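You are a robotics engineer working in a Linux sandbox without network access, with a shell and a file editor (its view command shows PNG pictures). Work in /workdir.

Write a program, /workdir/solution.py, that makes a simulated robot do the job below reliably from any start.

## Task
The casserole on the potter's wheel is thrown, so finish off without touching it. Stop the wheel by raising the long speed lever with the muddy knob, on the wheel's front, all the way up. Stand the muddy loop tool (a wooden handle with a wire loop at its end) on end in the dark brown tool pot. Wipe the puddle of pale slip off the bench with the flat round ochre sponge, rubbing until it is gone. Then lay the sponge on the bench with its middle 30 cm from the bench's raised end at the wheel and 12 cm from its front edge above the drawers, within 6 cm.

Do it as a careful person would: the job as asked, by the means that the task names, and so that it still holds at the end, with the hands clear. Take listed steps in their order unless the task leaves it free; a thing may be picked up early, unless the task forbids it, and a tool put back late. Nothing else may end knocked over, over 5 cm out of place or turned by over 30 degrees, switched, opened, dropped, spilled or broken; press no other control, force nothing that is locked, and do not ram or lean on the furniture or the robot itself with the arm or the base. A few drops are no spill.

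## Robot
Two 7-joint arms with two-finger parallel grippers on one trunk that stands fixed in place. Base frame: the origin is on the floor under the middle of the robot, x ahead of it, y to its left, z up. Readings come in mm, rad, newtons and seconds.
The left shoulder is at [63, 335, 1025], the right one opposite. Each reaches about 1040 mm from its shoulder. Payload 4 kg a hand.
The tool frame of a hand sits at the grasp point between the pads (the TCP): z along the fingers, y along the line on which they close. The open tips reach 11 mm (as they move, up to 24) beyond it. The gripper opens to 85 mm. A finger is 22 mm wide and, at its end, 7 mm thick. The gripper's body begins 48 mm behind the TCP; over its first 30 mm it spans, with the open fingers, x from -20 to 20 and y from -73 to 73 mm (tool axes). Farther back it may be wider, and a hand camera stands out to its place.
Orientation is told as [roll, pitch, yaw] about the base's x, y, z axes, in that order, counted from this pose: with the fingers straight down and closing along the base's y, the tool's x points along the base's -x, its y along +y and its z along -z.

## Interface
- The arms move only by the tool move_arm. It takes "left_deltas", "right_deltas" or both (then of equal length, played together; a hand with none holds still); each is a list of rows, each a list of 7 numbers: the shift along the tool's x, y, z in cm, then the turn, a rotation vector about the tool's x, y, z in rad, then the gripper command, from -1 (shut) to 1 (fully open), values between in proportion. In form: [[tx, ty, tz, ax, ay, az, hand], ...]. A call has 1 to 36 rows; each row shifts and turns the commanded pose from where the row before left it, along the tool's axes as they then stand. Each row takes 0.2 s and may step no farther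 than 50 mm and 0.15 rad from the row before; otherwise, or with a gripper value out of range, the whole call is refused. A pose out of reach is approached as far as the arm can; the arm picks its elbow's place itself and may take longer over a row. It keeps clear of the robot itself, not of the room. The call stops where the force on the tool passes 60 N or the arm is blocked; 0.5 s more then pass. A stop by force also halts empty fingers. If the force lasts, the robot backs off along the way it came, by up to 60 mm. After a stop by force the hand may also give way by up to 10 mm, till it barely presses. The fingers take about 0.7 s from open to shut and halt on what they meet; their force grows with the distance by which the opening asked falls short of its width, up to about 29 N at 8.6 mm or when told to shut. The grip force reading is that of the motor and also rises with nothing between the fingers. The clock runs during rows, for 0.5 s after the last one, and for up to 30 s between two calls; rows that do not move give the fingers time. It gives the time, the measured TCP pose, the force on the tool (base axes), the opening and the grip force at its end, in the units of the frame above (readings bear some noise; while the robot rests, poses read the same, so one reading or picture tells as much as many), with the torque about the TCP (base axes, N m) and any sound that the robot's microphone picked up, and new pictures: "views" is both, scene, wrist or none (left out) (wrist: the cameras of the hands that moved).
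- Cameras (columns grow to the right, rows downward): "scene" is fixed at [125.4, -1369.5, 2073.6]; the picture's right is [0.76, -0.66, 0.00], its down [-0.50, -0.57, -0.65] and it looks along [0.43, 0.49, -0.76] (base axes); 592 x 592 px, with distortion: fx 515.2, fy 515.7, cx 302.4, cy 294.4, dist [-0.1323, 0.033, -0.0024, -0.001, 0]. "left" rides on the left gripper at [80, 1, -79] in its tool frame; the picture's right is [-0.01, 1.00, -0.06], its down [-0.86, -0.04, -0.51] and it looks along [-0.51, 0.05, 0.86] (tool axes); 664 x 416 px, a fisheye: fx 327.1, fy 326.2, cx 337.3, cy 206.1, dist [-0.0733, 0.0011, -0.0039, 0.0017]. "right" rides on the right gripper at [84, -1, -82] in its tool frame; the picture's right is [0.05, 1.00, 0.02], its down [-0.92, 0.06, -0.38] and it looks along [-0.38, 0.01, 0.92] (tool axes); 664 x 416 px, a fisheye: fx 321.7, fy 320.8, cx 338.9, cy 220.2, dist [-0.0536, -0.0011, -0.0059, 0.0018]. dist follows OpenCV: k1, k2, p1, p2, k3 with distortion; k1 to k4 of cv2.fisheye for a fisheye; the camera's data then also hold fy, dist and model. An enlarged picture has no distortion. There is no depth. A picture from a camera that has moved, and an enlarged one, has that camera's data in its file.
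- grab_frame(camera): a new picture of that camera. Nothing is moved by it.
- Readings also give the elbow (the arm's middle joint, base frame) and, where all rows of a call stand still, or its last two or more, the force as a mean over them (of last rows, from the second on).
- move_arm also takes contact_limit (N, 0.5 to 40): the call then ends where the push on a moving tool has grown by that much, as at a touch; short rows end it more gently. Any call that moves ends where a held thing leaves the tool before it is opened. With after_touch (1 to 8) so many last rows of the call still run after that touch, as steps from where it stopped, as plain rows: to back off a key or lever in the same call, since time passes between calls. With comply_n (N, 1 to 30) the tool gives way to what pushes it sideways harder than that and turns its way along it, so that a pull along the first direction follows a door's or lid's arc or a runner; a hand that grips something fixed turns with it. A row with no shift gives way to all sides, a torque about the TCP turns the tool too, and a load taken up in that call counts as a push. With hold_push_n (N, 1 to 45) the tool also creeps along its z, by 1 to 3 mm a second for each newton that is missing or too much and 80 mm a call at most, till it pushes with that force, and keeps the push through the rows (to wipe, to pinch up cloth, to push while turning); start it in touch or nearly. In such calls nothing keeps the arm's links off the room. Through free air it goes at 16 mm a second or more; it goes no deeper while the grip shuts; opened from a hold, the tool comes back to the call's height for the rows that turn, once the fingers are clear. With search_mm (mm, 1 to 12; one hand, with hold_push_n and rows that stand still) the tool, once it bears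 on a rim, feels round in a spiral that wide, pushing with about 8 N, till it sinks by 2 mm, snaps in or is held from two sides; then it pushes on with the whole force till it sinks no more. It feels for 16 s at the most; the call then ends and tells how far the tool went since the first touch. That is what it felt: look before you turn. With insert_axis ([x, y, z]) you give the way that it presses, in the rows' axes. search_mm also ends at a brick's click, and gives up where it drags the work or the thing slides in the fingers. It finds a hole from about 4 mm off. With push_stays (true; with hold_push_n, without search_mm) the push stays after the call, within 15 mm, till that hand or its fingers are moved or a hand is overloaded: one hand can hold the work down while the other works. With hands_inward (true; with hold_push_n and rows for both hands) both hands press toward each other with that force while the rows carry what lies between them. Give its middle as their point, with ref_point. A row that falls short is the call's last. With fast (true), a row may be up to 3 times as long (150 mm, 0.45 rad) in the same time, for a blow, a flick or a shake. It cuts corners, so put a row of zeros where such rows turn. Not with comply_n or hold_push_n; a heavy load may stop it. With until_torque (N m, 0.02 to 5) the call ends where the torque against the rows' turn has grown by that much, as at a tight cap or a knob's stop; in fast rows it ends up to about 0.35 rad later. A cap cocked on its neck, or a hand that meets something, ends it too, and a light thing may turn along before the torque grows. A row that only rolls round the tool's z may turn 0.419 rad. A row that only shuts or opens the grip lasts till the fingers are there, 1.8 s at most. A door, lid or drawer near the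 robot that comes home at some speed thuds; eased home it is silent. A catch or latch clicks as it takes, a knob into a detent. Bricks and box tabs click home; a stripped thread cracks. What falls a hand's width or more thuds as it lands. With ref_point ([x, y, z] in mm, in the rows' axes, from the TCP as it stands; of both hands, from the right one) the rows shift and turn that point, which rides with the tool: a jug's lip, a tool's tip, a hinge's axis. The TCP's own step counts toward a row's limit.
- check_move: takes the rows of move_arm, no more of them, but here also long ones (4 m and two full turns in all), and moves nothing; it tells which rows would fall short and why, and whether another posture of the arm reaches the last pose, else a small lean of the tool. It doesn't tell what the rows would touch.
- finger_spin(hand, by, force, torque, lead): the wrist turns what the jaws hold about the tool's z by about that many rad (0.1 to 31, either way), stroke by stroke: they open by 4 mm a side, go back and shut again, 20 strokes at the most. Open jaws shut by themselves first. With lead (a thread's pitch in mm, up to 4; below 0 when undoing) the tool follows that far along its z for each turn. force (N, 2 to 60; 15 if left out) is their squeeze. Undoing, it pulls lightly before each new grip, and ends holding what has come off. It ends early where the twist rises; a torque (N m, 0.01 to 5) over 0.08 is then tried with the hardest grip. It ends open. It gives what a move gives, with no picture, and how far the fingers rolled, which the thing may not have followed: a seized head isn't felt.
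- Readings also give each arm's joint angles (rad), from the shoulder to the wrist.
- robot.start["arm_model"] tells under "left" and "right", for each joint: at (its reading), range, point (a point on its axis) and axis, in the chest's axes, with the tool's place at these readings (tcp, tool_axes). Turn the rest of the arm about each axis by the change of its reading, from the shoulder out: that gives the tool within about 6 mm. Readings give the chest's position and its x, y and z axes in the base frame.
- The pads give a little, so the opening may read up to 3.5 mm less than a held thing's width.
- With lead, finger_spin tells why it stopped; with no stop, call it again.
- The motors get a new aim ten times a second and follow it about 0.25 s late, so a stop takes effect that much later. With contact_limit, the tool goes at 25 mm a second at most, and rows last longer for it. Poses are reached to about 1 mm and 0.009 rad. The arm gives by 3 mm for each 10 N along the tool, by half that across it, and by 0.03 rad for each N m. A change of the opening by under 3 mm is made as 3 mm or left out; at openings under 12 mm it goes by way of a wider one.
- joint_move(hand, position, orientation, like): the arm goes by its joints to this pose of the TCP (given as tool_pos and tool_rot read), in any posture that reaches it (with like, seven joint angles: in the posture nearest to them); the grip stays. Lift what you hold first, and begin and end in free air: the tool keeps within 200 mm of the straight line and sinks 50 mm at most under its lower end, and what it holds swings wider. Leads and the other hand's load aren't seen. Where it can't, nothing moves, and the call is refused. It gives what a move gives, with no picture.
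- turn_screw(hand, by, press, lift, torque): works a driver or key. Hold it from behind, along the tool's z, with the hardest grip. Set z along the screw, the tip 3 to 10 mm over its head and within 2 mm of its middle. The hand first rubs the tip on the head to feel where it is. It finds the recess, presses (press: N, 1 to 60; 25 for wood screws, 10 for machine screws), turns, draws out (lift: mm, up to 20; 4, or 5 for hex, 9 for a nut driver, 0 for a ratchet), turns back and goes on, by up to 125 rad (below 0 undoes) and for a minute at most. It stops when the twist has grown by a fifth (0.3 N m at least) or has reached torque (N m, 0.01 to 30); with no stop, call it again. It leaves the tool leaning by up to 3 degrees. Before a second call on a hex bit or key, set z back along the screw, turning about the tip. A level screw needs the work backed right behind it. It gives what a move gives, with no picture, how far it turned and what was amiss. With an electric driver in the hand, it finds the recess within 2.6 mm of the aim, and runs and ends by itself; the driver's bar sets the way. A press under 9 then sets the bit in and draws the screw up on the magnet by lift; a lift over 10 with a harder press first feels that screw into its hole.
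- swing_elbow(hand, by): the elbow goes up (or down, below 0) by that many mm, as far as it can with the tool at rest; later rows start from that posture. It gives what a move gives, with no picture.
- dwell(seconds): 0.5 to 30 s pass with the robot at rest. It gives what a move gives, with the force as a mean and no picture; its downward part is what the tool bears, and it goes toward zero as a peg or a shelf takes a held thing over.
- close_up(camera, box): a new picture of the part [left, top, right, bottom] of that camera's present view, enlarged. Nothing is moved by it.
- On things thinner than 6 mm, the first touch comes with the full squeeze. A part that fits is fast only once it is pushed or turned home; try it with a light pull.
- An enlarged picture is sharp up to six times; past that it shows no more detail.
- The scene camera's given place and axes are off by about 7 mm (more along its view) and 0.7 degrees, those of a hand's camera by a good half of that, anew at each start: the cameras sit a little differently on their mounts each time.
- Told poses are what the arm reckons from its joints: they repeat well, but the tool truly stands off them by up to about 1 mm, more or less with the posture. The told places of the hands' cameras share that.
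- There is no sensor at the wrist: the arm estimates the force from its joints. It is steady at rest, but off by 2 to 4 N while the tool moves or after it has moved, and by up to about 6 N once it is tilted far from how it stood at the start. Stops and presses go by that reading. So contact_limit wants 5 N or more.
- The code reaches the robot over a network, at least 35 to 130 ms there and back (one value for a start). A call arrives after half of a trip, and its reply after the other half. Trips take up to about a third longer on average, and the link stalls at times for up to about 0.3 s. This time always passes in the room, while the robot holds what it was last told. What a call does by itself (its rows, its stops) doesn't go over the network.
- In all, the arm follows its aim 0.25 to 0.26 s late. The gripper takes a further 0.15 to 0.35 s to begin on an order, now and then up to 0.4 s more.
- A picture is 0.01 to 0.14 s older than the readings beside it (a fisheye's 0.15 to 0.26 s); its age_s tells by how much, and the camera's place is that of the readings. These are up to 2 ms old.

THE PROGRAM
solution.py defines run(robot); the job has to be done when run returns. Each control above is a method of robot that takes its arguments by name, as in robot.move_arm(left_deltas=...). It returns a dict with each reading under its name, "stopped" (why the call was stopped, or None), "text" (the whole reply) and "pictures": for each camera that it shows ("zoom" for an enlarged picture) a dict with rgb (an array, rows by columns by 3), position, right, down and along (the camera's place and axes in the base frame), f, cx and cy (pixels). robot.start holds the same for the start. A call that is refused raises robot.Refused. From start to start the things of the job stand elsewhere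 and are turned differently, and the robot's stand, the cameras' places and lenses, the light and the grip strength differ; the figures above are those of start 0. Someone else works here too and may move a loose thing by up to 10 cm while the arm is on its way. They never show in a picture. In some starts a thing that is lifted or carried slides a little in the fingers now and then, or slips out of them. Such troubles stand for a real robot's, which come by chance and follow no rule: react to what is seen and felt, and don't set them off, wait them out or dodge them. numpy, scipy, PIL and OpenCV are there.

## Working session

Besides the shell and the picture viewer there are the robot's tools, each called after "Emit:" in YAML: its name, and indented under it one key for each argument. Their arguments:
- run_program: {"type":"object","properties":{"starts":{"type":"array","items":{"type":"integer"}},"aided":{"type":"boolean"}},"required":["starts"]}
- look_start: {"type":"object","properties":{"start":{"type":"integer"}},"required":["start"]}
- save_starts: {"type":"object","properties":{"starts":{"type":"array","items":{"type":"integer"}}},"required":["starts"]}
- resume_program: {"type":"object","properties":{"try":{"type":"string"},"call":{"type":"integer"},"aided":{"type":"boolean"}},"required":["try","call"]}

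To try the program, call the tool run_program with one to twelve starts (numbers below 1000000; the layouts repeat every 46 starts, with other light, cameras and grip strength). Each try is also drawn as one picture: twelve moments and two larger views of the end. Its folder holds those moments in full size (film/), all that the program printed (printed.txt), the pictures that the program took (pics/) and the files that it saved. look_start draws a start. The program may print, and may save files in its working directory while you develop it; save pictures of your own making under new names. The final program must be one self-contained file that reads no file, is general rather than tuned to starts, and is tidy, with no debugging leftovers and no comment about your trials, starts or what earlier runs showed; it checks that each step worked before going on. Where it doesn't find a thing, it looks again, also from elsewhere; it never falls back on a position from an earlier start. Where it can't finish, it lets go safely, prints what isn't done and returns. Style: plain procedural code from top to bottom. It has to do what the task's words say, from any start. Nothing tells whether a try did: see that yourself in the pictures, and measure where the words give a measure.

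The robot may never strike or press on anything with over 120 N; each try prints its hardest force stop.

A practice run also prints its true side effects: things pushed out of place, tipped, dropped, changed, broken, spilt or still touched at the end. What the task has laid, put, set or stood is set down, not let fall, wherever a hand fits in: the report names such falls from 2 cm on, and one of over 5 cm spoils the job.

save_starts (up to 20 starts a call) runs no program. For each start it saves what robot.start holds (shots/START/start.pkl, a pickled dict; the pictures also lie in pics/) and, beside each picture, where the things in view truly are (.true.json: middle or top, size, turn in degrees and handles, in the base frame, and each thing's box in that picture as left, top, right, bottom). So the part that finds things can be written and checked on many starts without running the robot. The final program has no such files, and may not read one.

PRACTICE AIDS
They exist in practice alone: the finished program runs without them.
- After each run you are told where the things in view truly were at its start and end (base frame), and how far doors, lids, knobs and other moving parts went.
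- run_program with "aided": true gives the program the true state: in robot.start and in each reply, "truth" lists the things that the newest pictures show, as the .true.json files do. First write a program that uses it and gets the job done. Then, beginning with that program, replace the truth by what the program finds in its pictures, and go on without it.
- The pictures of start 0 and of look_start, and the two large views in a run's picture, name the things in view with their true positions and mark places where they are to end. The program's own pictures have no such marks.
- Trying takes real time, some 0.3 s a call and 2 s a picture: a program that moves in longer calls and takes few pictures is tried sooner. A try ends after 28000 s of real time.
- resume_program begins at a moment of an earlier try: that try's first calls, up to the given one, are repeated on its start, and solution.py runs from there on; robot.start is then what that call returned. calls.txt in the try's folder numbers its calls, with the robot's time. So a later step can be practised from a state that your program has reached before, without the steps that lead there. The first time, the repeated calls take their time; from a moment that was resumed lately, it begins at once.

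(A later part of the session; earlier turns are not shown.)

```bash
cd /workdir && cat src/c_see.py
```

```text
# ---------------------------------------------------------------- pictures

def to_pixels(view, points):
    """Column and row at which a camera sees points of the base frame."""
    q = (points - view["position"]) @ np.transpose([view["right"], view["down"], view["along"]])
    off = norm(q[..., :2]) + 1e-9
    angle = np.arctan2(off, q[..., 2])
    out, terms = angle, list(view.get("dist", []))
    if view.get("model") != "fisheye":
        out, terms = np.tan(np.minimum(angle, FIELD)), terms[:2]
    out = out * np.polyval(terms[::-1] + [1], out ** 2)
    focal = np.array([view["f"], view.get("fy", view["f"])])
    pixels = q[..., :2] * (out / off)[..., None] * focal + [view["cx"], view["cy"]]
    return np.where(angle[..., None] < FIELD, pixels, -1000.0)


def make_view(job, shot, camera):
    """A picture that is blank (NaN) where the camera's own hand or its load hide the room."""
    view = dict(shot, shot=shot, camera=camera, colours=shot["rgb"].astype(np.float32))
    if camera in HANDS:
        T = job["bench"] @ pose(job, camera)
        view["position"] = shot["position"] + T[:3, :3] @ job["camera_error"][camera]
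        load = job["load"] if camera == job["busy"] else NO_LOAD
        balls = np.vstack([hand_balls(opening(job, camera)), load])
        for ball in balls[balls[:, 2] > -80]:
            centre = apply(T, ball[:3])
            outline = to_pixels(view, centre + (ball[3] + 2) * unit(grid(*[[-3, -1, 1, 3]] * 3)))
            outline = outline[outline[..., 0] > -1000].astype(np.int32)
            if len(outline):
                cv2.fillConvexPoly(view["colours"], cv2.convexHull(outline), (np.nan,) * 3)
    return view


def picture(job, camera):
    """A new view, taken once the arm has settled: pictures are older than their readings."""
    job["now"] = job["robot"].dwell(seconds=0.5)
    return make_view(job, job["robot"].grab_frame(camera=camera)["pictures"][camera], camera)


def close_up(job, view, place, radius):
    """An enlarged picture of a place in the camera's present view."""
    rim = to_pixels(view, apply(job["bench"], place + radius * circle(16)))
    rim = np.clip(rim[rim[:, 0] > -1000], 0, np.array(view["rgb"].shape[1::-1]) - 1)
    if len(rim) == 0 or np.ptp(rim, axis=0).min() < 20:
        return view
    box = [int(side) for side in (*rim.min(0), *rim.max(0))]
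    shot = job["robot"].close_up(camera=view["camera"], box=box)["pictures"]["zoom"]
    return make_view(job, shot, view["camera"])


def grid(*axes):
    return np.stack(np.meshgrid(*axes, indexing="ij"), -1).astype(float)


def circle(count):
    angles = np.arange(count) * 2 * np.pi / count
    return np.stack([np.cos(angles), np.sin(angles), 0 * angles], -1)


def sample(job, view, points):
    """The colours that a view shows at points."""
    pixels = to_pixels(view, apply(job["bench"], points)).astype(np.float32)
    colours = cv2.remap(view["colours"], pixels.reshape(len(points), -1, 2), None,
                        cv2.INTER_LINEAR, borderValue=(np.nan,) * 3)
    return colours.reshape(points.shape)


def eye(job, view):
    return apply(np.linalg.inv(job["bench"]), view["position"])


def on_bench(job, view, points):
    """The same, but blank where the points are not seen against the bench's top."""
    camera = eye(job, view)
    behind = camera + (points - camera) * camera[2] / (camera[2] - points[..., 2:])
    inside = (behind[..., :1] > 3) & (behind[..., 1:2] < -LIP_WIDTH)
    return np.where(inside, sample(job, view, points), np.nan)


def light(colours):
    return np.log(colours.mean(-1) + 15)


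def pallor(colours):
    """High for the bench's top, lower for the reddish floor and for shade."""
    return 2.5 * np.log(colours[..., 1] + 40) - 1.5 * np.log(colours[..., 0] + 40)


def warmth(colours):
    """High for ochre, low for the pale slip."""
    return np.log((colours[..., :2].mean(-1) + 15) / (colours[..., 2] + 15))


def brownness(colours):
    return warmth(colours) - 0.3 * light(colours)


def capped(step, typical):
    """Contrasts squeezed into -1 to 1, so that no single edge prevails; 0 where unseen."""
    return np.nan_to_num(step / (np.abs(step) + typical))


def climb(score, start, spans, count=7, rounds=4):
    """Search ever finer grids of parameters for the best score: (parameters, score)."""
    best, spans = np.array(start, float), np.array(spans, float)
    for _ in range(rounds):
        steps = [np.linspace(-span, span, count if span else 1) for span in spans]
        rows = best + grid(*steps).reshape(-1, len(best))
        scores = score(rows)
        best, spans, count = rows[np.argmax(scores)], spans * 2 / (count - 1), 7
    return best, scores.max()


def placed(points, lines):
    """The points turned about z and shifted, once for each line (x, y, yaw)."""
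    turns = Rotation.from_rotvec(lines * Z).as_matrix()
    return points @ np.swapaxes(turns, 1, 2) + lines[:, None] * (X + Y)


def camera_error(hand, replies):
    """How far a hand's camera sits off its told place, from where it sees the open finger tips."""
    tip, half = tip_reach(OPEN) - 1, OPEN / 2
    edges = [([-10, half, z], -X) for z in tip - np.arange(4, 27, 2)]
    edges += [([10, half + 1.5, z], X) for z in tip - np.arange(4, 27, 4)]
    edges += [([10.5, half + 6.5, z], X) for z in tip - np.arange(2, 12, 2)]
    edges += [([x, half, tip], Z) for x in np.arange(-7, 7.1, 1.4)]
    edges += [([10.5, half + y, tip], X) for y in np.arange(1, 5.6, 0.6)]
    points, outward = (np.vstack([part, part * [1, -1, 1]]) for part in np.swapaxes(edges, 0, 1))

    def score(errors):
        total = -0.02 * norm(errors) ** 2
        for reply, depth in product(replies, (0.7, 1.8)):
            shot = reply["pictures"][hand]
            view = dict(shot, colours=np.log(shot["rgb"] + np.float32(15)))
            frame = {"bench": pose({"now": reply, "bench": np.eye(4)}, hand)}
            outer, inner = (sample(frame, view, points + side * outward - errors[:, None])
                            for side in (depth, -depth))
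            total = total + capped(norm(outer - inner), 0.5).sum(1)
        return total

    return climb(score, [0, 0, 0], [13, 13, 13], 19)[0]


# ---------------------------------------------------------------- finding the bench

def bench_outline():
    """Points on the bench's front edge and raised end, and the ways inward from them."""
    front = [[0, y, 0] for y in np.arange(-700, -39, 20)]
    end = [[x, 0, LIP_HEIGHT] for x in np.arange(10, 231, 10)]
    return np.array(front + end, float), np.array([X] * len(front) + [-Y] * len(end))


def search_bench(job, views):
    """Where the pale top and the wheel's tray stand out from the floor: a rough frame."""
    cell, reach = 6.0, 130
    corners = [np.arange(120, 800, cell), np.arange(-700, 450, cell)]
    floor = grid(*[np.arange(-reach, len(c) + reach) * cell + c[0] for c in corners], [BENCH_HEIGHT])
    slopes = 0
    for view in views:
        colours = sample(dict(job, bench=np.eye(4)), view, floor[:, :, 0])
        slope = np.stack(np.gradient(pallor(colours)), -1)
        slope = np.nan_to_num(slope / (norm(slope)[..., None] + 0.1))
        blur = 1.5 if view["camera"] in HANDS else 3.0
        slopes = slopes + blur * cv2.GaussianBlur(slope, (0, 0), blur)
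    points, inward = bench_outline()
    others = [([TRAY_FRONT - 25, y, 0], 0.5 * X) for y in range(60, 420, 20)]
    others += [([0, y, 0], -X) for y in range(30, 170, 20)] + [([x, 0, 0], Y) for x in range(-170, -29, 20)]
    points, inward = np.vstack([points, [p for p, _ in others]]), np.vstack([inward, [n for _, n in others]])
    found = []
    for yaw in np.arange(-70, 71) * DEG:
        cells = reach + np.round(apply(turn(Z, yaw), points) / cell).astype(int)
        votes = sum(slopes[i:i + len(corners[0]), j:j + len(corners[1])] @ way[:2].astype(np.float32)
                    for (i, j, _), way in zip(cells, apply(turn(Z, yaw), inward)))
        i, j = np.unravel_index(np.argmax(votes), votes.shape)
        found.append((votes[i, j], corners[0][i], corners[1][j], yaw))
    _, x, y, yaw = max(found)
    return shift([x, y, BENCH_HEIGHT]) @ turn(Z, yaw)


def fit_bench(job, views):
    """Fit the bench's frame to the edges of its top: (frame, share of them that was seen)."""
    points, inward = bench_outline()

    def steps(rows, depth):
        inner, outer = (placed(points + side * inward, rows) for side in (depth, -depth))
        return np.array([capped(pallor(sample(job, view, inner)) - pallor(sample(job, view, outer)), 0.3)
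                         for view in views])

    best, _ = climb(lambda rows: (steps(rows, 6.0) + steps(rows, 2.5)).sum((0, 2)),
                    [0, 0, 0], [30, 30, 3.5 * DEG], 15, 3)
    frame = job["bench"] @ shift(best[:2]) @ turn(Z, best[2])
    return frame, (steps(best[None], 8.0).max(0) > 0.2).mean()


# ---------------------------------------------------------------- finding the lever

def lever_outline(pivots, angles, camera):
    """Points on the outline of rod and knob as a camera there sees it, and the ways outward."""
    axis = np.stack([0 * angles, np.cos(angles), np.sin(angles)], -1)[:, None]
    sight = unit(pivots[:, None] + KNOB_MIDDLE * axis - camera)
    across = unit(np.cross(axis, sight))
    marks = [(s, ROD_RADIUS, a) for s in range(35, 150, 14) for a in (90, -90)]
    marks += [(KNOB_MIDDLE + KNOB_STRAIGHT, KNOB_RADIUS, a) for a in range(-90, 91, 18)]
    marks += [(KNOB_MIDDLE - KNOB_STRAIGHT, KNOB_RADIUS, side * a)
              for a in range(90, 145, 18) for side in (1, -1)]
    along, radius, around = np.transpose(marks)[..., None]
    outward = np.cos(around * DEG) * np.cross(sight, across) + np.sin(around * DEG) * across
    return pivots[:, None] + along * axis + radius * outward, outward


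def find_lever(job, views, pivot, doubt):
    """The pale lever before the dark housing, within `doubt` of this pivot: (pivot, angle) or None."""
    def steps(rows, view, depth):
        points, outward = lever_outline(rows[:, :3], rows[:, 3], eye(job, view))
        inner, outer = (light(sample(job, view, points + side * outward)) for side in (-depth, depth))
        return capped(inner - outer, 0.6)

    def score(rows):
        fit = sum(steps(rows, view, depth).sum(1) for view in views for depth in (1.5, 4.0))
        return fit - (norm(rows[:, :3] - pivot) / 12) ** 2

    best, _ = climb(score, [*pivot, LEVER_UP / 2], [doubt, doubt, doubt, 0.6 * LEVER_UP], 11, 1)
    for reach in (0.4, 0.2, 0.1):
        best, _ = climb(score, best, reach * np.array([doubt, doubt, doubt, 8 * DEG]), 7, 2)
    if max((steps(best[None], view, 5.0) > 0.25).mean() for view in views) < 0.6:
        return None
    return best[:3], best[3]


# ---------------------------------------------------------------- finding the pot and the sponge

def bench_colour(job, view):
    colours = sample(job, view, grid(range(20, 330, 10), range(-600, -40, 10), [0])).reshape(-1, 3)
    colours = colours[np.isfinite(colours[:, 0])]
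    return np.median(colours, 0) if len(colours) else np.full(3, np.nan)


def find_disc(job, view, measure, least, radius, height, share):
    """The level disc whose measure tops its surroundings', and the bench's by `least`, or None."""
    floor = measure(bench_colour(job, view)) + least

    def rings(centres, side):
        return centres[:, None] + (radius + side) * circle(36)

    def steps(centres):
        outer = np.maximum(measure(sample(job, view, rings(centres, 9))), floor)
        steps = capped(measure(on_bench(job, view, rings(centres, -9))) - outer, least)
        return np.maximum(steps, 0) * (box_distance(KEEP_OUT, centres * [1, 1, 0] + 15 * Z) > 0)[:, None]

    def edge(centres):
        return sum(capped(measure(sample(job, view, rings(centres, -depth)))
                          - measure(sample(job, view, rings(centres, depth))), least)
                   for depth in (2, 5)).sum(1)

    best, _ = climb(lambda rows: steps(rows).sum(1), [230, -350, height], [230, 330, 0], 100, 1)
    best, _ = climb(edge, best, [9, 9, 0], 7, 3)
    job["dbg"] = (100 * np.sort(steps(best[None])[0])[[3, 14]]).astype(int)  #dbg
    steep = unit(eye(job, view) - best)[2] > 0.45
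    return best[:2] if steep and (steps(best[None]) > 0.25).mean() > share else None


def find_pot(job, view):
    return find_disc(job, view, lambda c: warmth(c) - light(c), 0.7, POT_RADIUS - POT_WALL, POT_HEIGHT, 0.9)


def find_sponge(job, view):
    return find_disc(job, view, lambda c: warmth(c) + 0.3 * light(c), 0.2, SPONGE_RADIUS, 15.0, 0.6)


# ---------------------------------------------------------------- finding the loop tool

def lying(line):
    """The pose of the tool on the bench: origin in the middle of its handle, x toward the loop."""
    return shift([*line[:2], HANDLE_RADIUS]) @ turn(Z, line[2])


def handle_score(job, view, lines):
    """How well lines (x, y, yaw) match a mottled brown bar with bare bench on both sides."""
    points = grid(np.linspace(-33, 33, 12), [-12, -4.5, 0, 4.5, 12], [HANDLE_RADIUS])
    colours = on_bench(job, view, placed(points.reshape(-1, 3), lines))
    colours = colours.reshape(len(lines), -1, 5, 3)
    brown, bench = brownness(colours), brownness(bench_colour(job, view))
    inside = np.minimum(brown[..., 1:3].mean(-1), brown[..., 2:4].mean(-1))
    beside = np.maximum(brown[..., 0], brown[..., 4])
    mottle = np.abs(np.diff(light(colours), axis=1)) @ [-1, 0.5, 1, 0.5, -1]
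    bar = capped(inside - beside - 2 * np.maximum(0, beside - bench - 0.35), 0.3).mean(1)
    mottle = capped(mottle, 0.15).mean(1)
    return 0.4 * bar + 0.6 * np.minimum(bar, mottle)


def align(job, view, line):
    """Shift a line sideways and turn it, till the handle's sides lie along it."""
    def lines(rows):
        return line + rows[:, :1] * lying(line)[:3, 1] + rows[:, 1:] * Z

    def brown(rows, side):
        points = grid(range(-32, 33, 4), np.array([-1, 1]) * (HANDLE_RADIUS + side), [HANDLE_RADIUS])
        return brownness(on_bench(job, view, placed(points.reshape(-1, 3), lines(rows))))

    def score(rows):
        return sum(capped(brown(rows, -depth) - brown(rows, depth), 0.4) for depth in (2, 4)).sum(1)

    return lines(climb(score, [0, 0], [7, 12 * DEG], 15, 3)[0][None])[0]


def tool_profile(job, view, line, along):
    """Along a line: how much it looks like the handle, and how much like any part of the tool."""
    strip = on_bench(job, view, apply(lying(line), grid(along, range(-26, 27), [0])[:, :, 0]))
    halves = np.array([strip[:, 26:], strip[:, 26::-1]])
    thick = brownness(halves[:, :, 2:7]).mean(2) - brownness(halves[:, :, 12:15]).mean(2)
    edges = np.abs(np.diff(light(halves), 2, axis=2)) + 0.001
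    lined = np.log(edges[..., :11].mean(2).min(0) / np.fmin(*edges[..., 14:].mean(2)))
    return thick.min(0) - 0.17, lined - 0.6


def tool_ends(job, view, line):
    """Slide the tool, loop first, along a line to where it fits: (score, line of its handle)."""
    along, tool = np.arange(-85, 135), np.arange(TOOL_LENGTH)
    thick, lined = tool_profile(job, view, line, along)
    scores = (np.correlate(capped(thick, 0.1), np.where(tool < HANDLE_LENGTH, 1, -0.7))
              + np.correlate(capped(lined, 0.3), np.ones_like(tool)))
    middle = along[np.argmax(scores)] + HANDLE_LENGTH / 2
    return scores.max(), line + middle * lying(line)[:3, 0]


def find_tool(job, view):
    """The loop tool on the bench: x and y of the handle's middle, yaw toward the loop; or None."""
    cells = BENCH_CELLS[::3, ::3] + HANDLE_RADIUS * Z
    brown = brownness(on_bench(job, view, cells)) - brownness(bench_colour(job, view))
    brown = ndimage.uniform_filter(np.nan_to_num(brown), 3)
    narrow = (brown - 1.5 * np.abs(ndimage.grey_opening(brown, 9))) * (box_distance(KEEP_OUT, cells) > 0)
    places = cells.reshape(-1, 3)[np.argsort(-narrow, axis=None)[:1000]] * [1, 1, 0]
    lines = np.vstack([places + yaw * Z for yaw in np.arange(0, 180, 6) * DEG])
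    scores = handle_score(job, view, lines)
    if scores.max() < 0.25:
        return None
    line = lines[np.argmax(scores)]
    view = close_up(job, view, line * [1, 1, 0], 130)
    for _ in range(2):
        line = align(job, view, line)
        (reverse, _), (score, line) = sorted((tool_ends(job, view, line + flip * Z)
                                              for flip in (0, np.pi)), key=lambda fit: fit[0])
    job["dbg"] = "%d %d/%d" % (100 * scores.max(), score, reverse)  #dbg
    return line if score > max(60, reverse + 8) else None


def tool_stays(job, view, line):
    """Whether the handle, as far as it can be seen, still lies on this line from end to end."""
    thick, _ = tool_profile(job, view, align(job, view, line), np.arange(-72, 40))
    beyond, _, *handle = capped(thick, 0.1).reshape(7, -1).mean(1)
    job["dbg"] = (np.array([beyond, *handle]) * 100).astype(int)  #dbg
    return beyond < 0.25 and min(handle) > -0.15


def pot_holds_tool(job, view):
    """Whether the ochre handle shows in the pot's dark mouth."""
    mouth = [*job["pot"], POT_HEIGHT] + np.sqrt(np.linspace(9, 37 ** 2, 20))[:, None, None] * circle(60)
    colours, bench = sample(job, view, mouth), bench_colour(job, view)
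    ochre = (light(colours) > light(bench) - 0.9) & (warmth(colours) > warmth(bench) + 0.1)
    print("  ochre in pot %d" % (1000 * ochre.mean()))  #dbg
    return ochre.mean() > 0.028


# ---------------------------------------------------------------- finding the slip

def patches(mask):
    """Each patch of a mask, holes filled, in a box with some room around it: (box, patch)."""
    labels, _ = ndimage.label(mask)
    for label, box in enumerate(ndimage.find_objects(labels), 1):
        box = tuple(slice(max(0, side.start - 7), side.stop + 7) for side in box)
        if 8 < (labels[box] == label).sum() < 30000:
            yield box, ndimage.binary_fill_holes(labels[box] == label)


def find_slip(job, view):
    """Which of the BENCH_CELLS lie in sharply rimmed patches paler than the bench around them."""
    colours, bench = cv2.GaussianBlur(sample(job, view, BENCH_CELLS), (5, 5), 1), bench_colour(job, view)
    warm, bright = warmth(colours) - warmth(bench), light(colours) - light(bench)
    edge = norm(norm(np.stack(np.gradient(np.log(colours + 15), axis=(0, 1)), -1)))
    rim = ndimage.maximum_filter(np.nan_to_num(edge), 7) > 0.015
    masks = [warm + 5 * edge < level for level in np.arange(-0.3, 0.15, 0.015)]
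    masks += [ndimage.binary_opening(edge < level, iterations=6) for level in (0.008, 0.012, 0.016)]
    slip = np.zeros(warm.shape, bool)
    for mask in masks:
        for box, patch in patches(mask):
            away, nearest = ndimage.distance_transform_edt(~patch, return_indices=True)
            warmer, brighter = ((shade[box] - shade[box][tuple(nearest)])[(away > 3) & (away < 6)]
                                for shade in (warm, bright))
            plump = patch.sum() > max(3000, 0.9 * cv2.contourArea(cv2.convexHull(np.argwhere(patch))))
            if (rim[box][away == 1].mean() > 0.85 and np.median(bright[box][patch]) > -0.4
                    and ((warmer > 0.045) & (brighter > -0.2)).mean() > (0.55 if plump else 0.9)):
                slip[box] |= away < 1.5
    return slip


def find_puddle(job, view):
    """The places (x, y) under the largest patch of slip, or None if that is no puddle."""
    labels, _ = ndimage.label(find_slip(job, view) & (box_distance(KEEP_OUT, BENCH_CELLS + Z) > 0))
    sizes = np.bincount(labels[labels > 0], minlength=1)
    return BENCH_CELLS[labels == np.argmax(sizes), :2] if sizes.max() > 4000 else None


def find_bare_spot(job, view):
    """A place near the front edge where nothing lies on the bench."""
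    spots = grid([60, 90], range(-400, -99, 20), [0]).reshape(-1, 3)
    around = np.vstack([radius * circle(60) for radius in range(5, 56, 5)])
    brown = brownness(sample(job, view, spots[:, None] + around))
    brown = np.nan_to_num(brown - brownness(bench_colour(job, view)), nan=0.5)
    return spots[np.argmin((np.abs(brown) ** 3).mean(1)), :2]
```

```bash
cd /workdir && cat src/d_job.py
```

```text
# ---------------------------------------------------------------- looking

def look_at(job, what, place, distance, slant=0.0):
    """Point a hand's camera at a place, about `slant` off the vertical, and take a picture.

    A hand that holds something looks past it to one side.
    """
    aims = [[-0.2, 0.66, 0.72], [-0.2, -0.66, 0.72]] if len(job["load"]) else [[-0.28, 0, 0.96]]
    routes, costs = [], []
    for heading, tilt, aim in product(np.arange(-120, 121, 15) * DEG, np.arange(6, 60, 10) * DEG, aims):
        T = shift(place) @ facing(heading, tilt) @ shift(-CAMERA - distance * np.array(aim))
        sight = unit(apply(T, CAMERA) - place)
        cost = 2 * abs(np.arccos(min(1.0, sight[2])) - slant) + 0.2 * abs(heading)
        if job["pot"] is not None and place[2] < POT_HEIGHT:
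            passing = place[:2] + np.outer([50, 100, 150], sight[:2] / sight[2])
            cost += max(0, 3 - norm(passing - job["pot"]).min() / 50)
        routes.append([T])
        costs.append(cost)
    hand, _ = approach(job, what, routes, costs, SQUEEZED if len(job["load"]) else OPEN)
    return picture(job, hand)


def seek(job, what, find, height, distance, views):
    """Find a thing from right above it: (finding, view).

    The search begins where these views show it and goes on from all over the bench.
    """
    def middle(found):
        return np.append(np.atleast_2d(found).mean(0)[:2], height)

    hints = (find(job, view) for view in views)
    looks = [(middle(hint), 0.0) for hint in hints if hint is not None][:1]
    looks += [(np.array([x, y, height]), slant * DEG) for x, y, slant in SWEEP]
    for place, slant in looks:
        for far in (distance + 60 * (slant > 0), distance):
            view = look_at(job, what, place, far, slant)
            found = find(job, view)
            print("  seek", what, place, view["camera"], None if found is None else middle(found), job.get("dbg"))  #dbg
            if found is None:
                break
            if norm(middle(found) - place) < 60:
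                return found, view
            place = middle(found)
    raise Mishap(what + " was not found")


def locate_bench(job):
    """Find the bench's frame from both hands' cameras, high beside the trunk."""
    start = job["robot"].start
    for hand in HANDS:
        rest(job, hand)
        if job["attempt"]:
            nod = np.append(toward(2.4 * job["attempt"]), 0)
            move(job, hand, [pose(job, hand) @ turn(nod, 20 * DEG)])
    for hand in HANDS:
        shot = picture(job, hand)
        job["survey"].append((hand, dict(job["now"], pictures={hand: shot["shot"]})))
        job["camera_error"][hand] = camera_error(hand, [start, job["survey"][-1][1]])
    views = survey(job)
    rough = search_bench(job, views + [make_view(job, start["pictures"]["scene"], "scene")])
    frame, seen = fit_bench(dict(job, bench=rough), views)
    print("bench", seen, tb(job, frame))  #dbg
    if seen < 0.85:
        raise Mishap("the bench was not found")
    job["bench"] = frame
    if job["attempt"]:
        for hand in HANDS:
            rest(job, hand)


def survey(job):
    """The hands' views of the whole work place, the latest first."""
    return [make_view(dict(job, now=reply, load=NO_LOAD), reply["pictures"][hand], hand)
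            for hand, reply in job["survey"][::-1]]


def feel_bench(job):
    """Touch the bench till two touches agree on its height, and fit its frame anew."""
    view = look_at(job, "the bench", np.array([190, -270, 0]), 400)
    sightings = [pot for pot in (find_pot(job, v) for v in [view] + survey(job)) if pot is not None]
    job["pot"] = sightings[0] if sightings else None
    choices = list(product(np.arange(-90, 91, 15) * DEG, np.array([0, 10, 20, 30]) * DEG))
    spot = find_bare_spot(job, view)
    lows = [tips_at(spot, facing(*choice), AROUND_TOOL, 20) for choice in choices]
    hand, index = approach(job, "the bench", [[raised(T, 170), T] for T in lows],
                           [3 * tilt for _, tilt in choices], AROUND_TOOL)
    job["width"][hand] = AROUND_TOOL
    go(job, hand, [lows[index]], 25)
    heights = [np.inf]
    for _ in range(5):
        touched = move(job, hand, [shift(-42 * Z) @ lows[index]], 1.5, contact_limit=7)
        heights.append(lowest_tip(pose(job, hand), opening(job, hand)))
        print("  touch", spot, touched, heights[-1], job["now"][hand + "_contact_force"])  #dbg
        go(job, hand, [shift(6 * Z) @ pose(job, hand)])
        if touched and abs(heights[-1] - heights[-2]) < 1:
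            break
    else:
        raise Mishap("the bench was not felt")
    job["width"][hand] = OPEN
    go(job, hand, [raised(lows[index], 170)])
    job["bench"] = job["bench"] @ shift(min(heights[-2:]) * Z)
    job["bench"], _ = fit_bench(job, [view] + survey(job))
    job["overview"] = view
    print("bench felt", _, tb(job, job["bench"]))  #dbg


# ---------------------------------------------------------------- holding and letting go

def take(job, hand, frame, balls):
    """Note what the hand now holds (balls in the thing's frame) and where it took it."""
    held = np.linalg.inv(pose(job, hand)) @ frame
    job["load"] = np.array([[*apply(held, ball[:3]), *ball[3:]] for ball in balls])
    job["taken_at"] = pose(job, hand)
    return held


def set_down(job, poses, costs):
    """Lay what the busy hand holds on the bench, with the hand at one of these poses."""
    width = OPEN if job["width"][job["busy"]] == SQUEEZED else AROUND_TOOL
    routes = [[shift(45 * Z) @ T, T] for T in poses]
    hand, index = approach(job, "a place on the bench", routes, costs, width)
    go(job, hand, [shift(6 * Z) @ poses[index]], 15)
    move(job, hand, [poses[index]], 3, contact_limit=10)
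    let_go(job, hand, width)


def let_go(job, hand, width):
    """Open the fingers on the bench, slip them off backward and lift them."""
    ease_fingers(job, hand, width)
    job["load"] = NO_LOAD
    T = pose(job, hand)
    back = unit(np.cross(T[:3, 1], Z))
    move(job, hand, [shift(15 * back + 3 * Z) @ T, shift(20 * back + 32 * Z) @ T], 6)
    move(job, hand, [raised(pose(job, hand), 170)])
    job["width"][hand] = OPEN


def back_off(job):
    """After a mishap, put back what is still held and bring the hand into the clear."""
    hand = job["busy"]
    if hand is None:
        return
    if len(job["load"]) and still_held(job, hand):
        move(job, hand, [raised(pose(job, hand), 60 if job["pot_filled"] else 290)], 20)
        try:
            set_down(job, [job["taken_at"]], [0.0])
        except Mishap:
            if still_held(job, hand):
                move(job, hand, [raised(job["taken_at"], pose(job, hand)[2, 3])])
                move(job, hand, [job["taken_at"]], 5, contact_limit=10)
            let_go(job, hand, OPEN)
        return
    job["load"] = NO_LOAD
    T = pose(job, hand) @ shift(-50 * Z)
    if T[2, 3] < 200:
        move(job, hand, [T, raised(T, 200)], 25)
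    set_fingers(job, hand, OPEN)


def still_held(job, hand):
    job["now"] = job["robot"].dwell(seconds=0.5)
    print("  held?", opening(job, hand), job["now"][hand + "_gripper_force"])  #dbg
    if job["width"][hand] == SQUEEZED:
        return job["now"][hand + "_gripper_force"] > 1.2
    return opening(job, hand) > 4


# ---------------------------------------------------------------- the lever

def under_knob(pivot, angle, dip, skew, below=0.0, back=0.0):
    """The pose with the sides of the nearly shut fingers under the knob."""
    knob = shift(pivot) @ turn(X, angle) @ shift(KNOB_MIDDLE * Y)
    fingers = facing(0, np.pi / 2 - dip) @ turn(X, skew)
    return knob @ fingers @ shift([-KNOB_RADIUS - 11 - below, 0, -2 - back])


def raise_lever(job):
    """Lift the speed lever by its knob till its stop is felt, and see that it stays there."""
    lever = None if job["attempt"] else find_lever(job, survey(job), LEVER_MOUNT, 15)
    if lever is None:
        views = [look_at(job, "the lever", LEVER_MOUNT + 130 * Y, 480, slant * DEG) for slant in (20, 40)]
        lever = find_lever(job, views, LEVER_MOUNT, 20)
    if lever is None:
        raise Mishap("the lever was not found")
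    pivot, angle = lever
    choices = list(product(np.array([15, 25, 35, 45]) * DEG, np.arange(-50, 51, 10) * DEG))
    routes = [[shift([-40, 0, 130]) @ under_knob(pivot, angle, dip + 15 * DEG, skew, 0, 110),
               under_knob(pivot, angle, dip, skew, 12, 65),
               under_knob(pivot, angle, dip, skew, 12),
               under_knob(pivot, LEVER_UP + 4 * DEG, dip, skew),
               under_knob(pivot, LEVER_UP, dip, skew, 12, 65)] for dip, skew in choices]
    costs = [2 * abs(dip - 22 * DEG) + skew ** 2 for dip, skew in choices]
    hand, index = approach(job, "the lever", routes, costs, NEARLY_SHUT)
    way, (clear, ready, _, _, aside) = choices[index], routes[index]
    views = [picture(job, hand)]
    job["width"][hand] = NEARLY_SHUT
    go(job, hand, [ready])
    lever = find_lever(job, views + [picture(job, hand)], pivot, 12)
    if lever is None:
        raise Mishap("the lever was not seen from near by")
    pivot, angle = lever
    print("lever", hand, np.array(way) / DEG, pivot, angle / DEG, tl(job, pivot))  #dbg
    go(job, hand, [under_knob(pivot, angle, *way, 12)], 15)
    arc = np.linspace(angle, max(angle, LEVER_UP - 6 * DEG), 4)
    move(job, hand, [under_knob(pivot, a, *way, 2) for a in arc], 7)
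    stop = move(job, hand, [under_knob(pivot, LEVER_UP + more * DEG, *way) for more in (0, 7)], 3,
                contact_limit=min(40, 13 + 8 * job["attempt"]))
    print("  push", stop, job["now"][hand + "_contact_force"])  #dbg
    go(job, hand, [under_knob(pivot, LEVER_UP, *way, 12), aside], 15)
    lever = find_lever(job, [picture(job, hand)], pivot, 0)
    print("  lever after", None if lever is None else lever[1] / DEG, tl(job, pivot))  #dbg
    job["width"][hand] = OPEN
    go(job, hand, [clear])
    if not stop or lever is None or lever[1] < LEVER_UP - 2.5 * DEG:
        raise Mishap("the lever is not at its upper stop")


# ---------------------------------------------------------------- the loop tool

def tool_grip(along, heading, tilt, cant):
    """A grip on the lying handle: the hand's pose in the frame of the loop tool."""
    attitude = turn(X, cant) @ facing(heading, tilt)
    return shift(-HANDLE_RADIUS * Z) @ tips_at([along, 0], attitude, 2 * HANDLE_RADIUS, 0.3)


def in_pot(job, grip):
    """The hand's poses that stand the tool on its loop in the pot, and their costs."""
    poses, costs = [], []
    for heading, lean, gap in product(np.arange(-180, 180, 15) * DEG, np.array([0, 7, 14]) * DEG, (0, 5, 10)):
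        foot = shift([*job["pot"], POT_FLOOR + gap]) @ turn(Z, heading) @ shift(45 * lean * X)
        poses.append(foot @ turn(Y, np.pi / 2 - lean) @ shift((HANDLE_LENGTH / 2 - TOOL_LENGTH) * X) @ grip)
        costs.append(0.15 * gap + abs(lean - 7 * DEG))
    return np.array(poses), np.array(costs)


def pick_tool(job, line):
    """Take the tool by the end of its handle: (hand, grip).

    If no hand gets at that end, the tool is first laid in the open.
    """
    ends = list(product(np.arange(-8, 33, 8) * DEG, np.array([0, -6, 6, -12, 12]) * DEG))
    grips = [tool_grip(17 + 14 * lean - HANDLE_LENGTH / 2, np.pi, -lean, cant) for lean, cant in ends]
    costs = []
    for grip, (lean, cant) in zip(grips, ends):
        poses, own = in_pot(job, grip)
        rough = [np.maximum(stretch(job, hand, poses), crowding(job, poses, hand_balls(NEARLY_SHUT)))
                 for hand in HANDS]
        costs.append(2 * abs(lean - 24 * DEG) + 6 * abs(cant) + (own + 8 * np.array(rough) ** 3).min(1))
    others = list(product((-20, 20), (0, np.pi), np.arange(-40, 41, 20) * DEG, np.array([-20, 0, 20]) * DEG))
    grips += [tool_grip(*other) for other in others]
    costs += [[7 + abs(tilt) + 3 * abs(cant)] * 2 for _, _, tilt, cant in others]
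    routes = [[shift(height * Z) @ lying(line) @ grip for height in (110, 0.5)] for grip in grips]
    hand, index = approach(job, "the loop tool", routes, np.transpose(costs), AROUND_TOOL)
    print("tool grip", hand, index, np.array((ends + others)[index]) / DEG)  #dbg
    job["width"][hand], T = AROUND_TOOL, lying(line) @ grips[index]
    for height, step in ((55, 25), (22, 10), (0, 6)):
        go(job, hand, [shift(height * Z) @ T], step)
        if not tool_stays(job, picture(job, hand), line):
            print("  stays not", job["dbg"], tt(job, line))  #dbg
            raise Mishap("the loop tool has moved")
        print("  stays", job["dbg"], tt(job, line))  #dbg
    set_fingers(job, hand, 0)
    print("  width", opening(job, hand), job["now"][hand + "_contact_force"])  #dbg
    if abs(opening(job, hand) - 2 * HANDLE_RADIUS) > 5:
        let_go(job, hand, AROUND_TOOL)
        raise Mishap("the fingers missed the handle")
    take(job, hand, lying(line), [[s, 0, 0, 10, 12] for s in (20, 50, 80)])
    go(job, hand, [shift(15 * Z) @ T], 8)
    inward = grid(range(0, 151, 30), range(-80, 81, 40), [25]).reshape(-1, 3)
    approach(job, "the middle of the bench", [[shift(way) @ T] for way in inward],
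             np.maximum(0, 130 - T[0, 3] - inward[:, 0]) / 30 + norm(inward) / 200, NEARLY_SHUT)
    if index >= len(ends):
        lines = grid([100], range(-400, -139, 65), line[2] + np.arange(-90, 91, 30) * DEG).reshape(-1, 3)
        set_down(job, [lying(new) @ grips[index] for new in lines], -norm(lines[:, :2] - job["pot"]) / 200)
        raise Mishap("no hand gets at the end of the loop tool")
    return hand, grips[index]


def pot_stays(job):
    """False if the scene camera sees the pot elsewhere than when it last saw it."""
    scene = make_view(job, job["robot"].start["pictures"]["scene"], "scene")
    seen, before = find_pot(job, close_up(job, scene, [*job["pot"], POT_HEIGHT], 190)), job["pot_in_scene"]
    print("  scene pot", seen, job["dbg"])  #dbg
    if seen is not None:
        job["pot_in_scene"] = seen
    return seen is None or before is None or norm(seen - before) < 12


def lower_into_pot(job, hand, grip):
    """Turn the tool upright low over the bench, stand it on the pot's floor and let go."""
    poses, costs = in_pot(job, grip)
    beside = [(0, 0, 150), *grid([-45, 0], [120, 180, -120], [30]).reshape(-1, 3)]
    routes = [[shift(off) @ T, shift([*off[:2], 150]) @ T, shift(150 * Z) @ T, T]
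              for off, T in product(beside, poses)]
    costs = [cost + off[2] / 60 + max(0, 190 - job["pot"][0] - off[0]) / 100
             for off, cost in product(beside, costs)]
    try:
        _, index = approach(job, "the pot", routes, costs, NEARLY_SHUT)
    except Mishap:
        if not still_held(job, hand):
            raise
        go(job, hand, [raised(pose(job, hand), 170)], 25)
        _, index = approach(job, "the pot", routes, costs, NEARLY_SHUT)
    *carry, standing = routes[index]
    print("in pot", beside[index // len(poses)], index % len(poses), costs[index], th(job, hand, grip))  #dbg
    go(job, hand, carry[1:], 25)
    for height in (35, 0):
        if not pot_stays(job):
            raise Mishap("the pot has moved")
        if not still_held(job, hand):
            raise Mishap("the loop tool slipped out")
        touched = move(job, hand, [shift(height * Z) @ standing], 5, contact_limit=8)
        gap = pose(job, hand)[2, 3] - standing[2, 3]
        print("  lowered", gap, touched, job["now"][hand + "_contact_force"], th(job, hand, grip))  #dbg
        if touched and gap > 40:
            raise Mishap("the loop tool did not go into the pot")
    set_fingers(job, hand, 30)
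    job["load"] = NO_LOAD
    T = pose(job, hand) @ shift(-45 * Z)
    move(job, hand, [T], 10)
    job["width"][hand] = OPEN
    move(job, hand, [shift(90 * Z) @ T])


def look_into_pot(job, views):
    """Find the pot, and note whether the tool stands in it."""
    job["pot_filled"] = True
    job["pot"], view = seek(job, "the pot", find_pot, POT_HEIGHT, 250, views)
    job["pot_filled"] = (pot_holds_tool(job, view) and job["taken_at"] is not None
                         and find_tool(job, view) is None)
    print("pot", job["pot"], job["pot_filled"], tp(job, "brown tool pot", job["pot"]))  #dbg
    return view


def stand_tool(job):
    view = look_into_pot(job, [job["overview"]] + survey(job))
    if job["pot_filled"]:
        return
    job["pot_in_scene"] = None
    pot_stays(job)
    line, _ = seek(job, "the loop tool", find_tool, 0, 300, [])
    print("tool", line, tt(job, line))  #dbg
    if not pot_stays(job):
        raise Mishap("the pot has moved")
    lower_into_pot(job, *pick_tool(job, line))
    look_into_pot(job, [view])
    if not job["pot_filled"]:
        raise Mishap("the loop tool is not in the pot")


# ---------------------------------------------------------------- the sponge

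def sponge_grip(place, heading, tilt, width, height, back=0.0):
    """The sponge is as wide as the open fingers, so they take it behind its middle."""
    return tips_at(place - (20 + back) * toward(heading), facing(heading, tilt), width, height)


def sponge_fits(job, places):
    """Whether the sponge on the bench at these places is clear of the pot and the other things."""
    others = box_distance(KEEP_OUT[1:], np.pad(places, ((0, 0), (0, 1))))
    return np.minimum(others, norm(places - job["pot"]) - POT_RADIUS - 8) > SPONGE_RADIUS + 4


def strokes(job, hand, slip, heading, tilt):
    """Strokes to and fro over the slip, as far as they are free: (poses, share left out)."""
    T = sponge_grip(np.zeros(2), heading, tilt - 6 * DEG, SQUEEZED, 1.5)
    middle, half = (slip[:, 0].max() + slip[:, 0].min()) / 2, max(18, np.ptp(slip[:, 0]) / 2 - 7)
    poses, missed = [], np.ones(len(slip), bool)
    for x in np.linspace(middle + half, middle - half, int(2 * half / 23) + 2):
        across = slip[np.abs(slip[:, 0] - x) < 30, 1]
        if len(across) == 0:
            continue
        places = grid([x], np.linspace(across.max() + 5, across.min() - 5, 25))[0]
        lane = np.array([shift(place) @ T for place in places])
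        free = (sponge_fits(job, places) & (stretch(job, hand, lane) < 0.8)
                & (crowding(job, lane, hand_balls(SQUEEZED)) < 0.5))
        runs, count = ndimage.label(free)
        if count:
            free = runs == np.argmax(np.bincount(runs[free]))
            poses += list(lane[free][[-1, 0] if len(poses) % 4 else [0, -1]])
            missed &= norm(slip[:, None] - places[free]).min(1) > 22
    return poses or [shift(slip.mean(0)) @ T] * 2, missed.mean()


def pick_sponge(job, place, slip):
    """Take the sponge in a way that lets it get at the slip: (hand, tilt)."""
    tilts = np.arange(12, 55, 6) * DEG
    toil = {(hand, tilt): min(strokes(job, hand, slip[::3], heading, tilt)[1] for heading in HEADINGS[::3])
            for hand in HANDS for tilt in tilts}
    choices = list(product(HEADINGS, tilts))
    routes = [[raised(sponge_grip(place, *choice, OPEN, 32, 14), 130), sponge_grip(place, *choice, OPEN, 4, 12),
               sponge_grip(place, *choice, OPEN, 4)] for choice in choices]
    costs = [[2 * tilt + 20 * toil[hand, tilt] for _, tilt in choices] for hand in HANDS]
    hand, index = approach(job, "the sponge", routes, costs, OPEN)
    way = choices[index]
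    go(job, hand, [sponge_grip(place, *way, OPEN, 32, 14)], 20)
    seen = find_sponge(job, picture(job, hand))
    print("sponge grip", hand, np.array(way) / DEG, toil[hand, way[1]], seen, job["dbg"], tp(job, "muddy round sponge", place))  #dbg
    if seen is not None and norm(seen - place) > 10:
        raise Mishap("the sponge has moved")
    place = place if seen is None else seen
    go(job, hand, [sponge_grip(place, *way, OPEN, *at) for at in ((32, 14), (4, 12), (4, 0))], 7)
    ease_fingers(job, hand, SQUEEZED)
    if not still_held(job, hand):
        let_go(job, hand, OPEN)
        raise Mishap("the fingers missed the sponge")
    middles = np.vstack([(SPONGE_RADIUS - 12) * circle(12), 14 * circle(4)])
    take(job, hand, shift([*place, SPONGE_HEIGHT / 2]), [[*middle, 14, 5] for middle in middles])
    go(job, hand, [shift(30 * Z) @ pose(job, hand)], 10)
    return hand, way[1]


def rub(job, hand, slip, tilt):
    """Rub over the slip lane by lane, and back again."""
    paths, missed = zip(*[strokes(job, hand, slip, heading, tilt) for heading in HEADINGS])
    routes = [[shift(35 * Z) @ path[0], *path[:2], *path[-2:]] for path in paths]
    _, index = approach(job, "the puddle", routes, 30 * np.array(missed), SQUEEZED)
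    path = paths[index]
    print("rub", HEADINGS[index] / DEG, missed[index], len(path), ts(job, hand))  #dbg
    go(job, hand, path[:1], 10)
    go(job, hand, path[1:] + path[-2::-1], 18)
    print("  rubbed", job["now"][hand + "_contact_force"], ts(job, hand))  #dbg
    go(job, hand, routes[index][:1], 15)
    if not still_held(job, hand):
        raise Mishap("the sponge slipped out")


def slip_left(job):
    """Look at where the puddle was, till all of that is seen: the places still under slip."""
    cells = BENCH_CELLS[::4, ::4]
    away = KDTree(job["puddle"]).query(cells[..., :2])[0]
    unseen, slip = away < 4, np.zeros(away.shape, bool)
    for slant in (0, 35 * DEG, 55 * DEG):
        middle = cells[unseen].mean(0)
        view = look_at(job, "the wiped place", middle, 240 if len(job["load"]) else 300, slant)
        view = close_up(job, view, middle, 120)
        slip |= find_slip(job, view)[::4, ::4] & (away < 25)
        colours = sample(job, view, cells)
        unseen &= np.isnan(colours[..., 0]) | ndimage.binary_opening(colours[..., 2] > 250, iterations=3)
        print("  slip left", 16 * slip.sum(), "unseen", 16 * unseen.sum(), cells[slip][::max(1, slip.sum() // 4), :2].tolist())  #dbg
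        if unseen.sum() < 10:
            break
    return cells[slip, :2]


def lay_sponge(job, tilt):
    """Lay the sponge as near its place as the pot allows."""
    places = SPONGE_GOAL + np.vstack([[[0, 0, 0]], 16 * circle(8), 32 * circle(12)])[:, :2]
    choices = list(product(places[sponge_fits(job, places)], HEADINGS))
    if not choices:
        raise Mishap("the sponge's place is not free")
    set_down(job, [sponge_grip(place, heading, tilt, SQUEEZED, 3) for place, heading in choices],
             [norm(place - SPONGE_GOAL) / 12 for place, _ in choices])


def wipe_and_lay(job):
    """Rub till no slip is seen, lay the sponge at its place, and look at both once more."""
    if job["puddle"] is None:
        puddle, job["overview"] = seek(job, "the puddle", find_puddle, 0, 330, [job["overview"]] + survey(job))
        job["puddle"] = job["slip"] = puddle[::17]
    place, _ = seek(job, "the sponge", find_sponge, 0, 280, [job["overview"]] + survey(job))
    hand, tilt = pick_sponge(job, place, job["puddle"])
    for _ in range(5):
        if len(job["slip"]) == 0:
            break
        rub(job, hand, job["slip"], tilt)
        job["slip"] = slip_left(job)
    lay_sponge(job, tilt)
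    job["overview"] = look_at(job, "the sponge", np.append(SPONGE_GOAL, 0), 300)
    place = find_sponge(job, job["overview"])
    print("laid", place, job["dbg"], tp(job, "muddy round sponge", SPONGE_GOAL))  #dbg
    if place is None or norm(place - SPONGE_GOAL) > 50:
        raise Mishap("the sponge is not at its place")
    job["slip"] = slip_left(job)
    if len(job["slip"]) > 6:
        raise Mishap("some slip is left")


# ---------------------------------------------------------------- the job

def run(robot):
    job = {"robot": robot, "now": robot.start, "attempt": 0, "bench": np.eye(4),
           "busy": None, "width": dict.fromkeys(HANDS, OPEN), "load": NO_LOAD,
           "camera_error": dict.fromkeys(HANDS, np.zeros(3)),
           "survey": [(hand, robot.start) for hand in HANDS],
           "pot": None, "pot_filled": False, "puddle": None, "taken_at": None}
    steps = [(locate_bench, None), (raise_lever, "stop the wheel"), (feel_bench, None),
             (stand_tool, "stand the loop tool in the pot"),
             (wipe_and_lay, "wipe up the slip and lay the sponge at its place")]
    while steps and job["attempt"] < ATTEMPTS:
        try:
            steps[0][0](job)
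            steps, job["attempt"] = steps[1:], 0
        except Mishap as mishap:
            print("The attempt failed:", mishap)
            back_off(job)
            job["attempt"] += 1
    if job["busy"]:
        rest(job, job["busy"])
    print("Not done: " + "; ".join(words for _, words in steps if words) if steps else "Done.")
```

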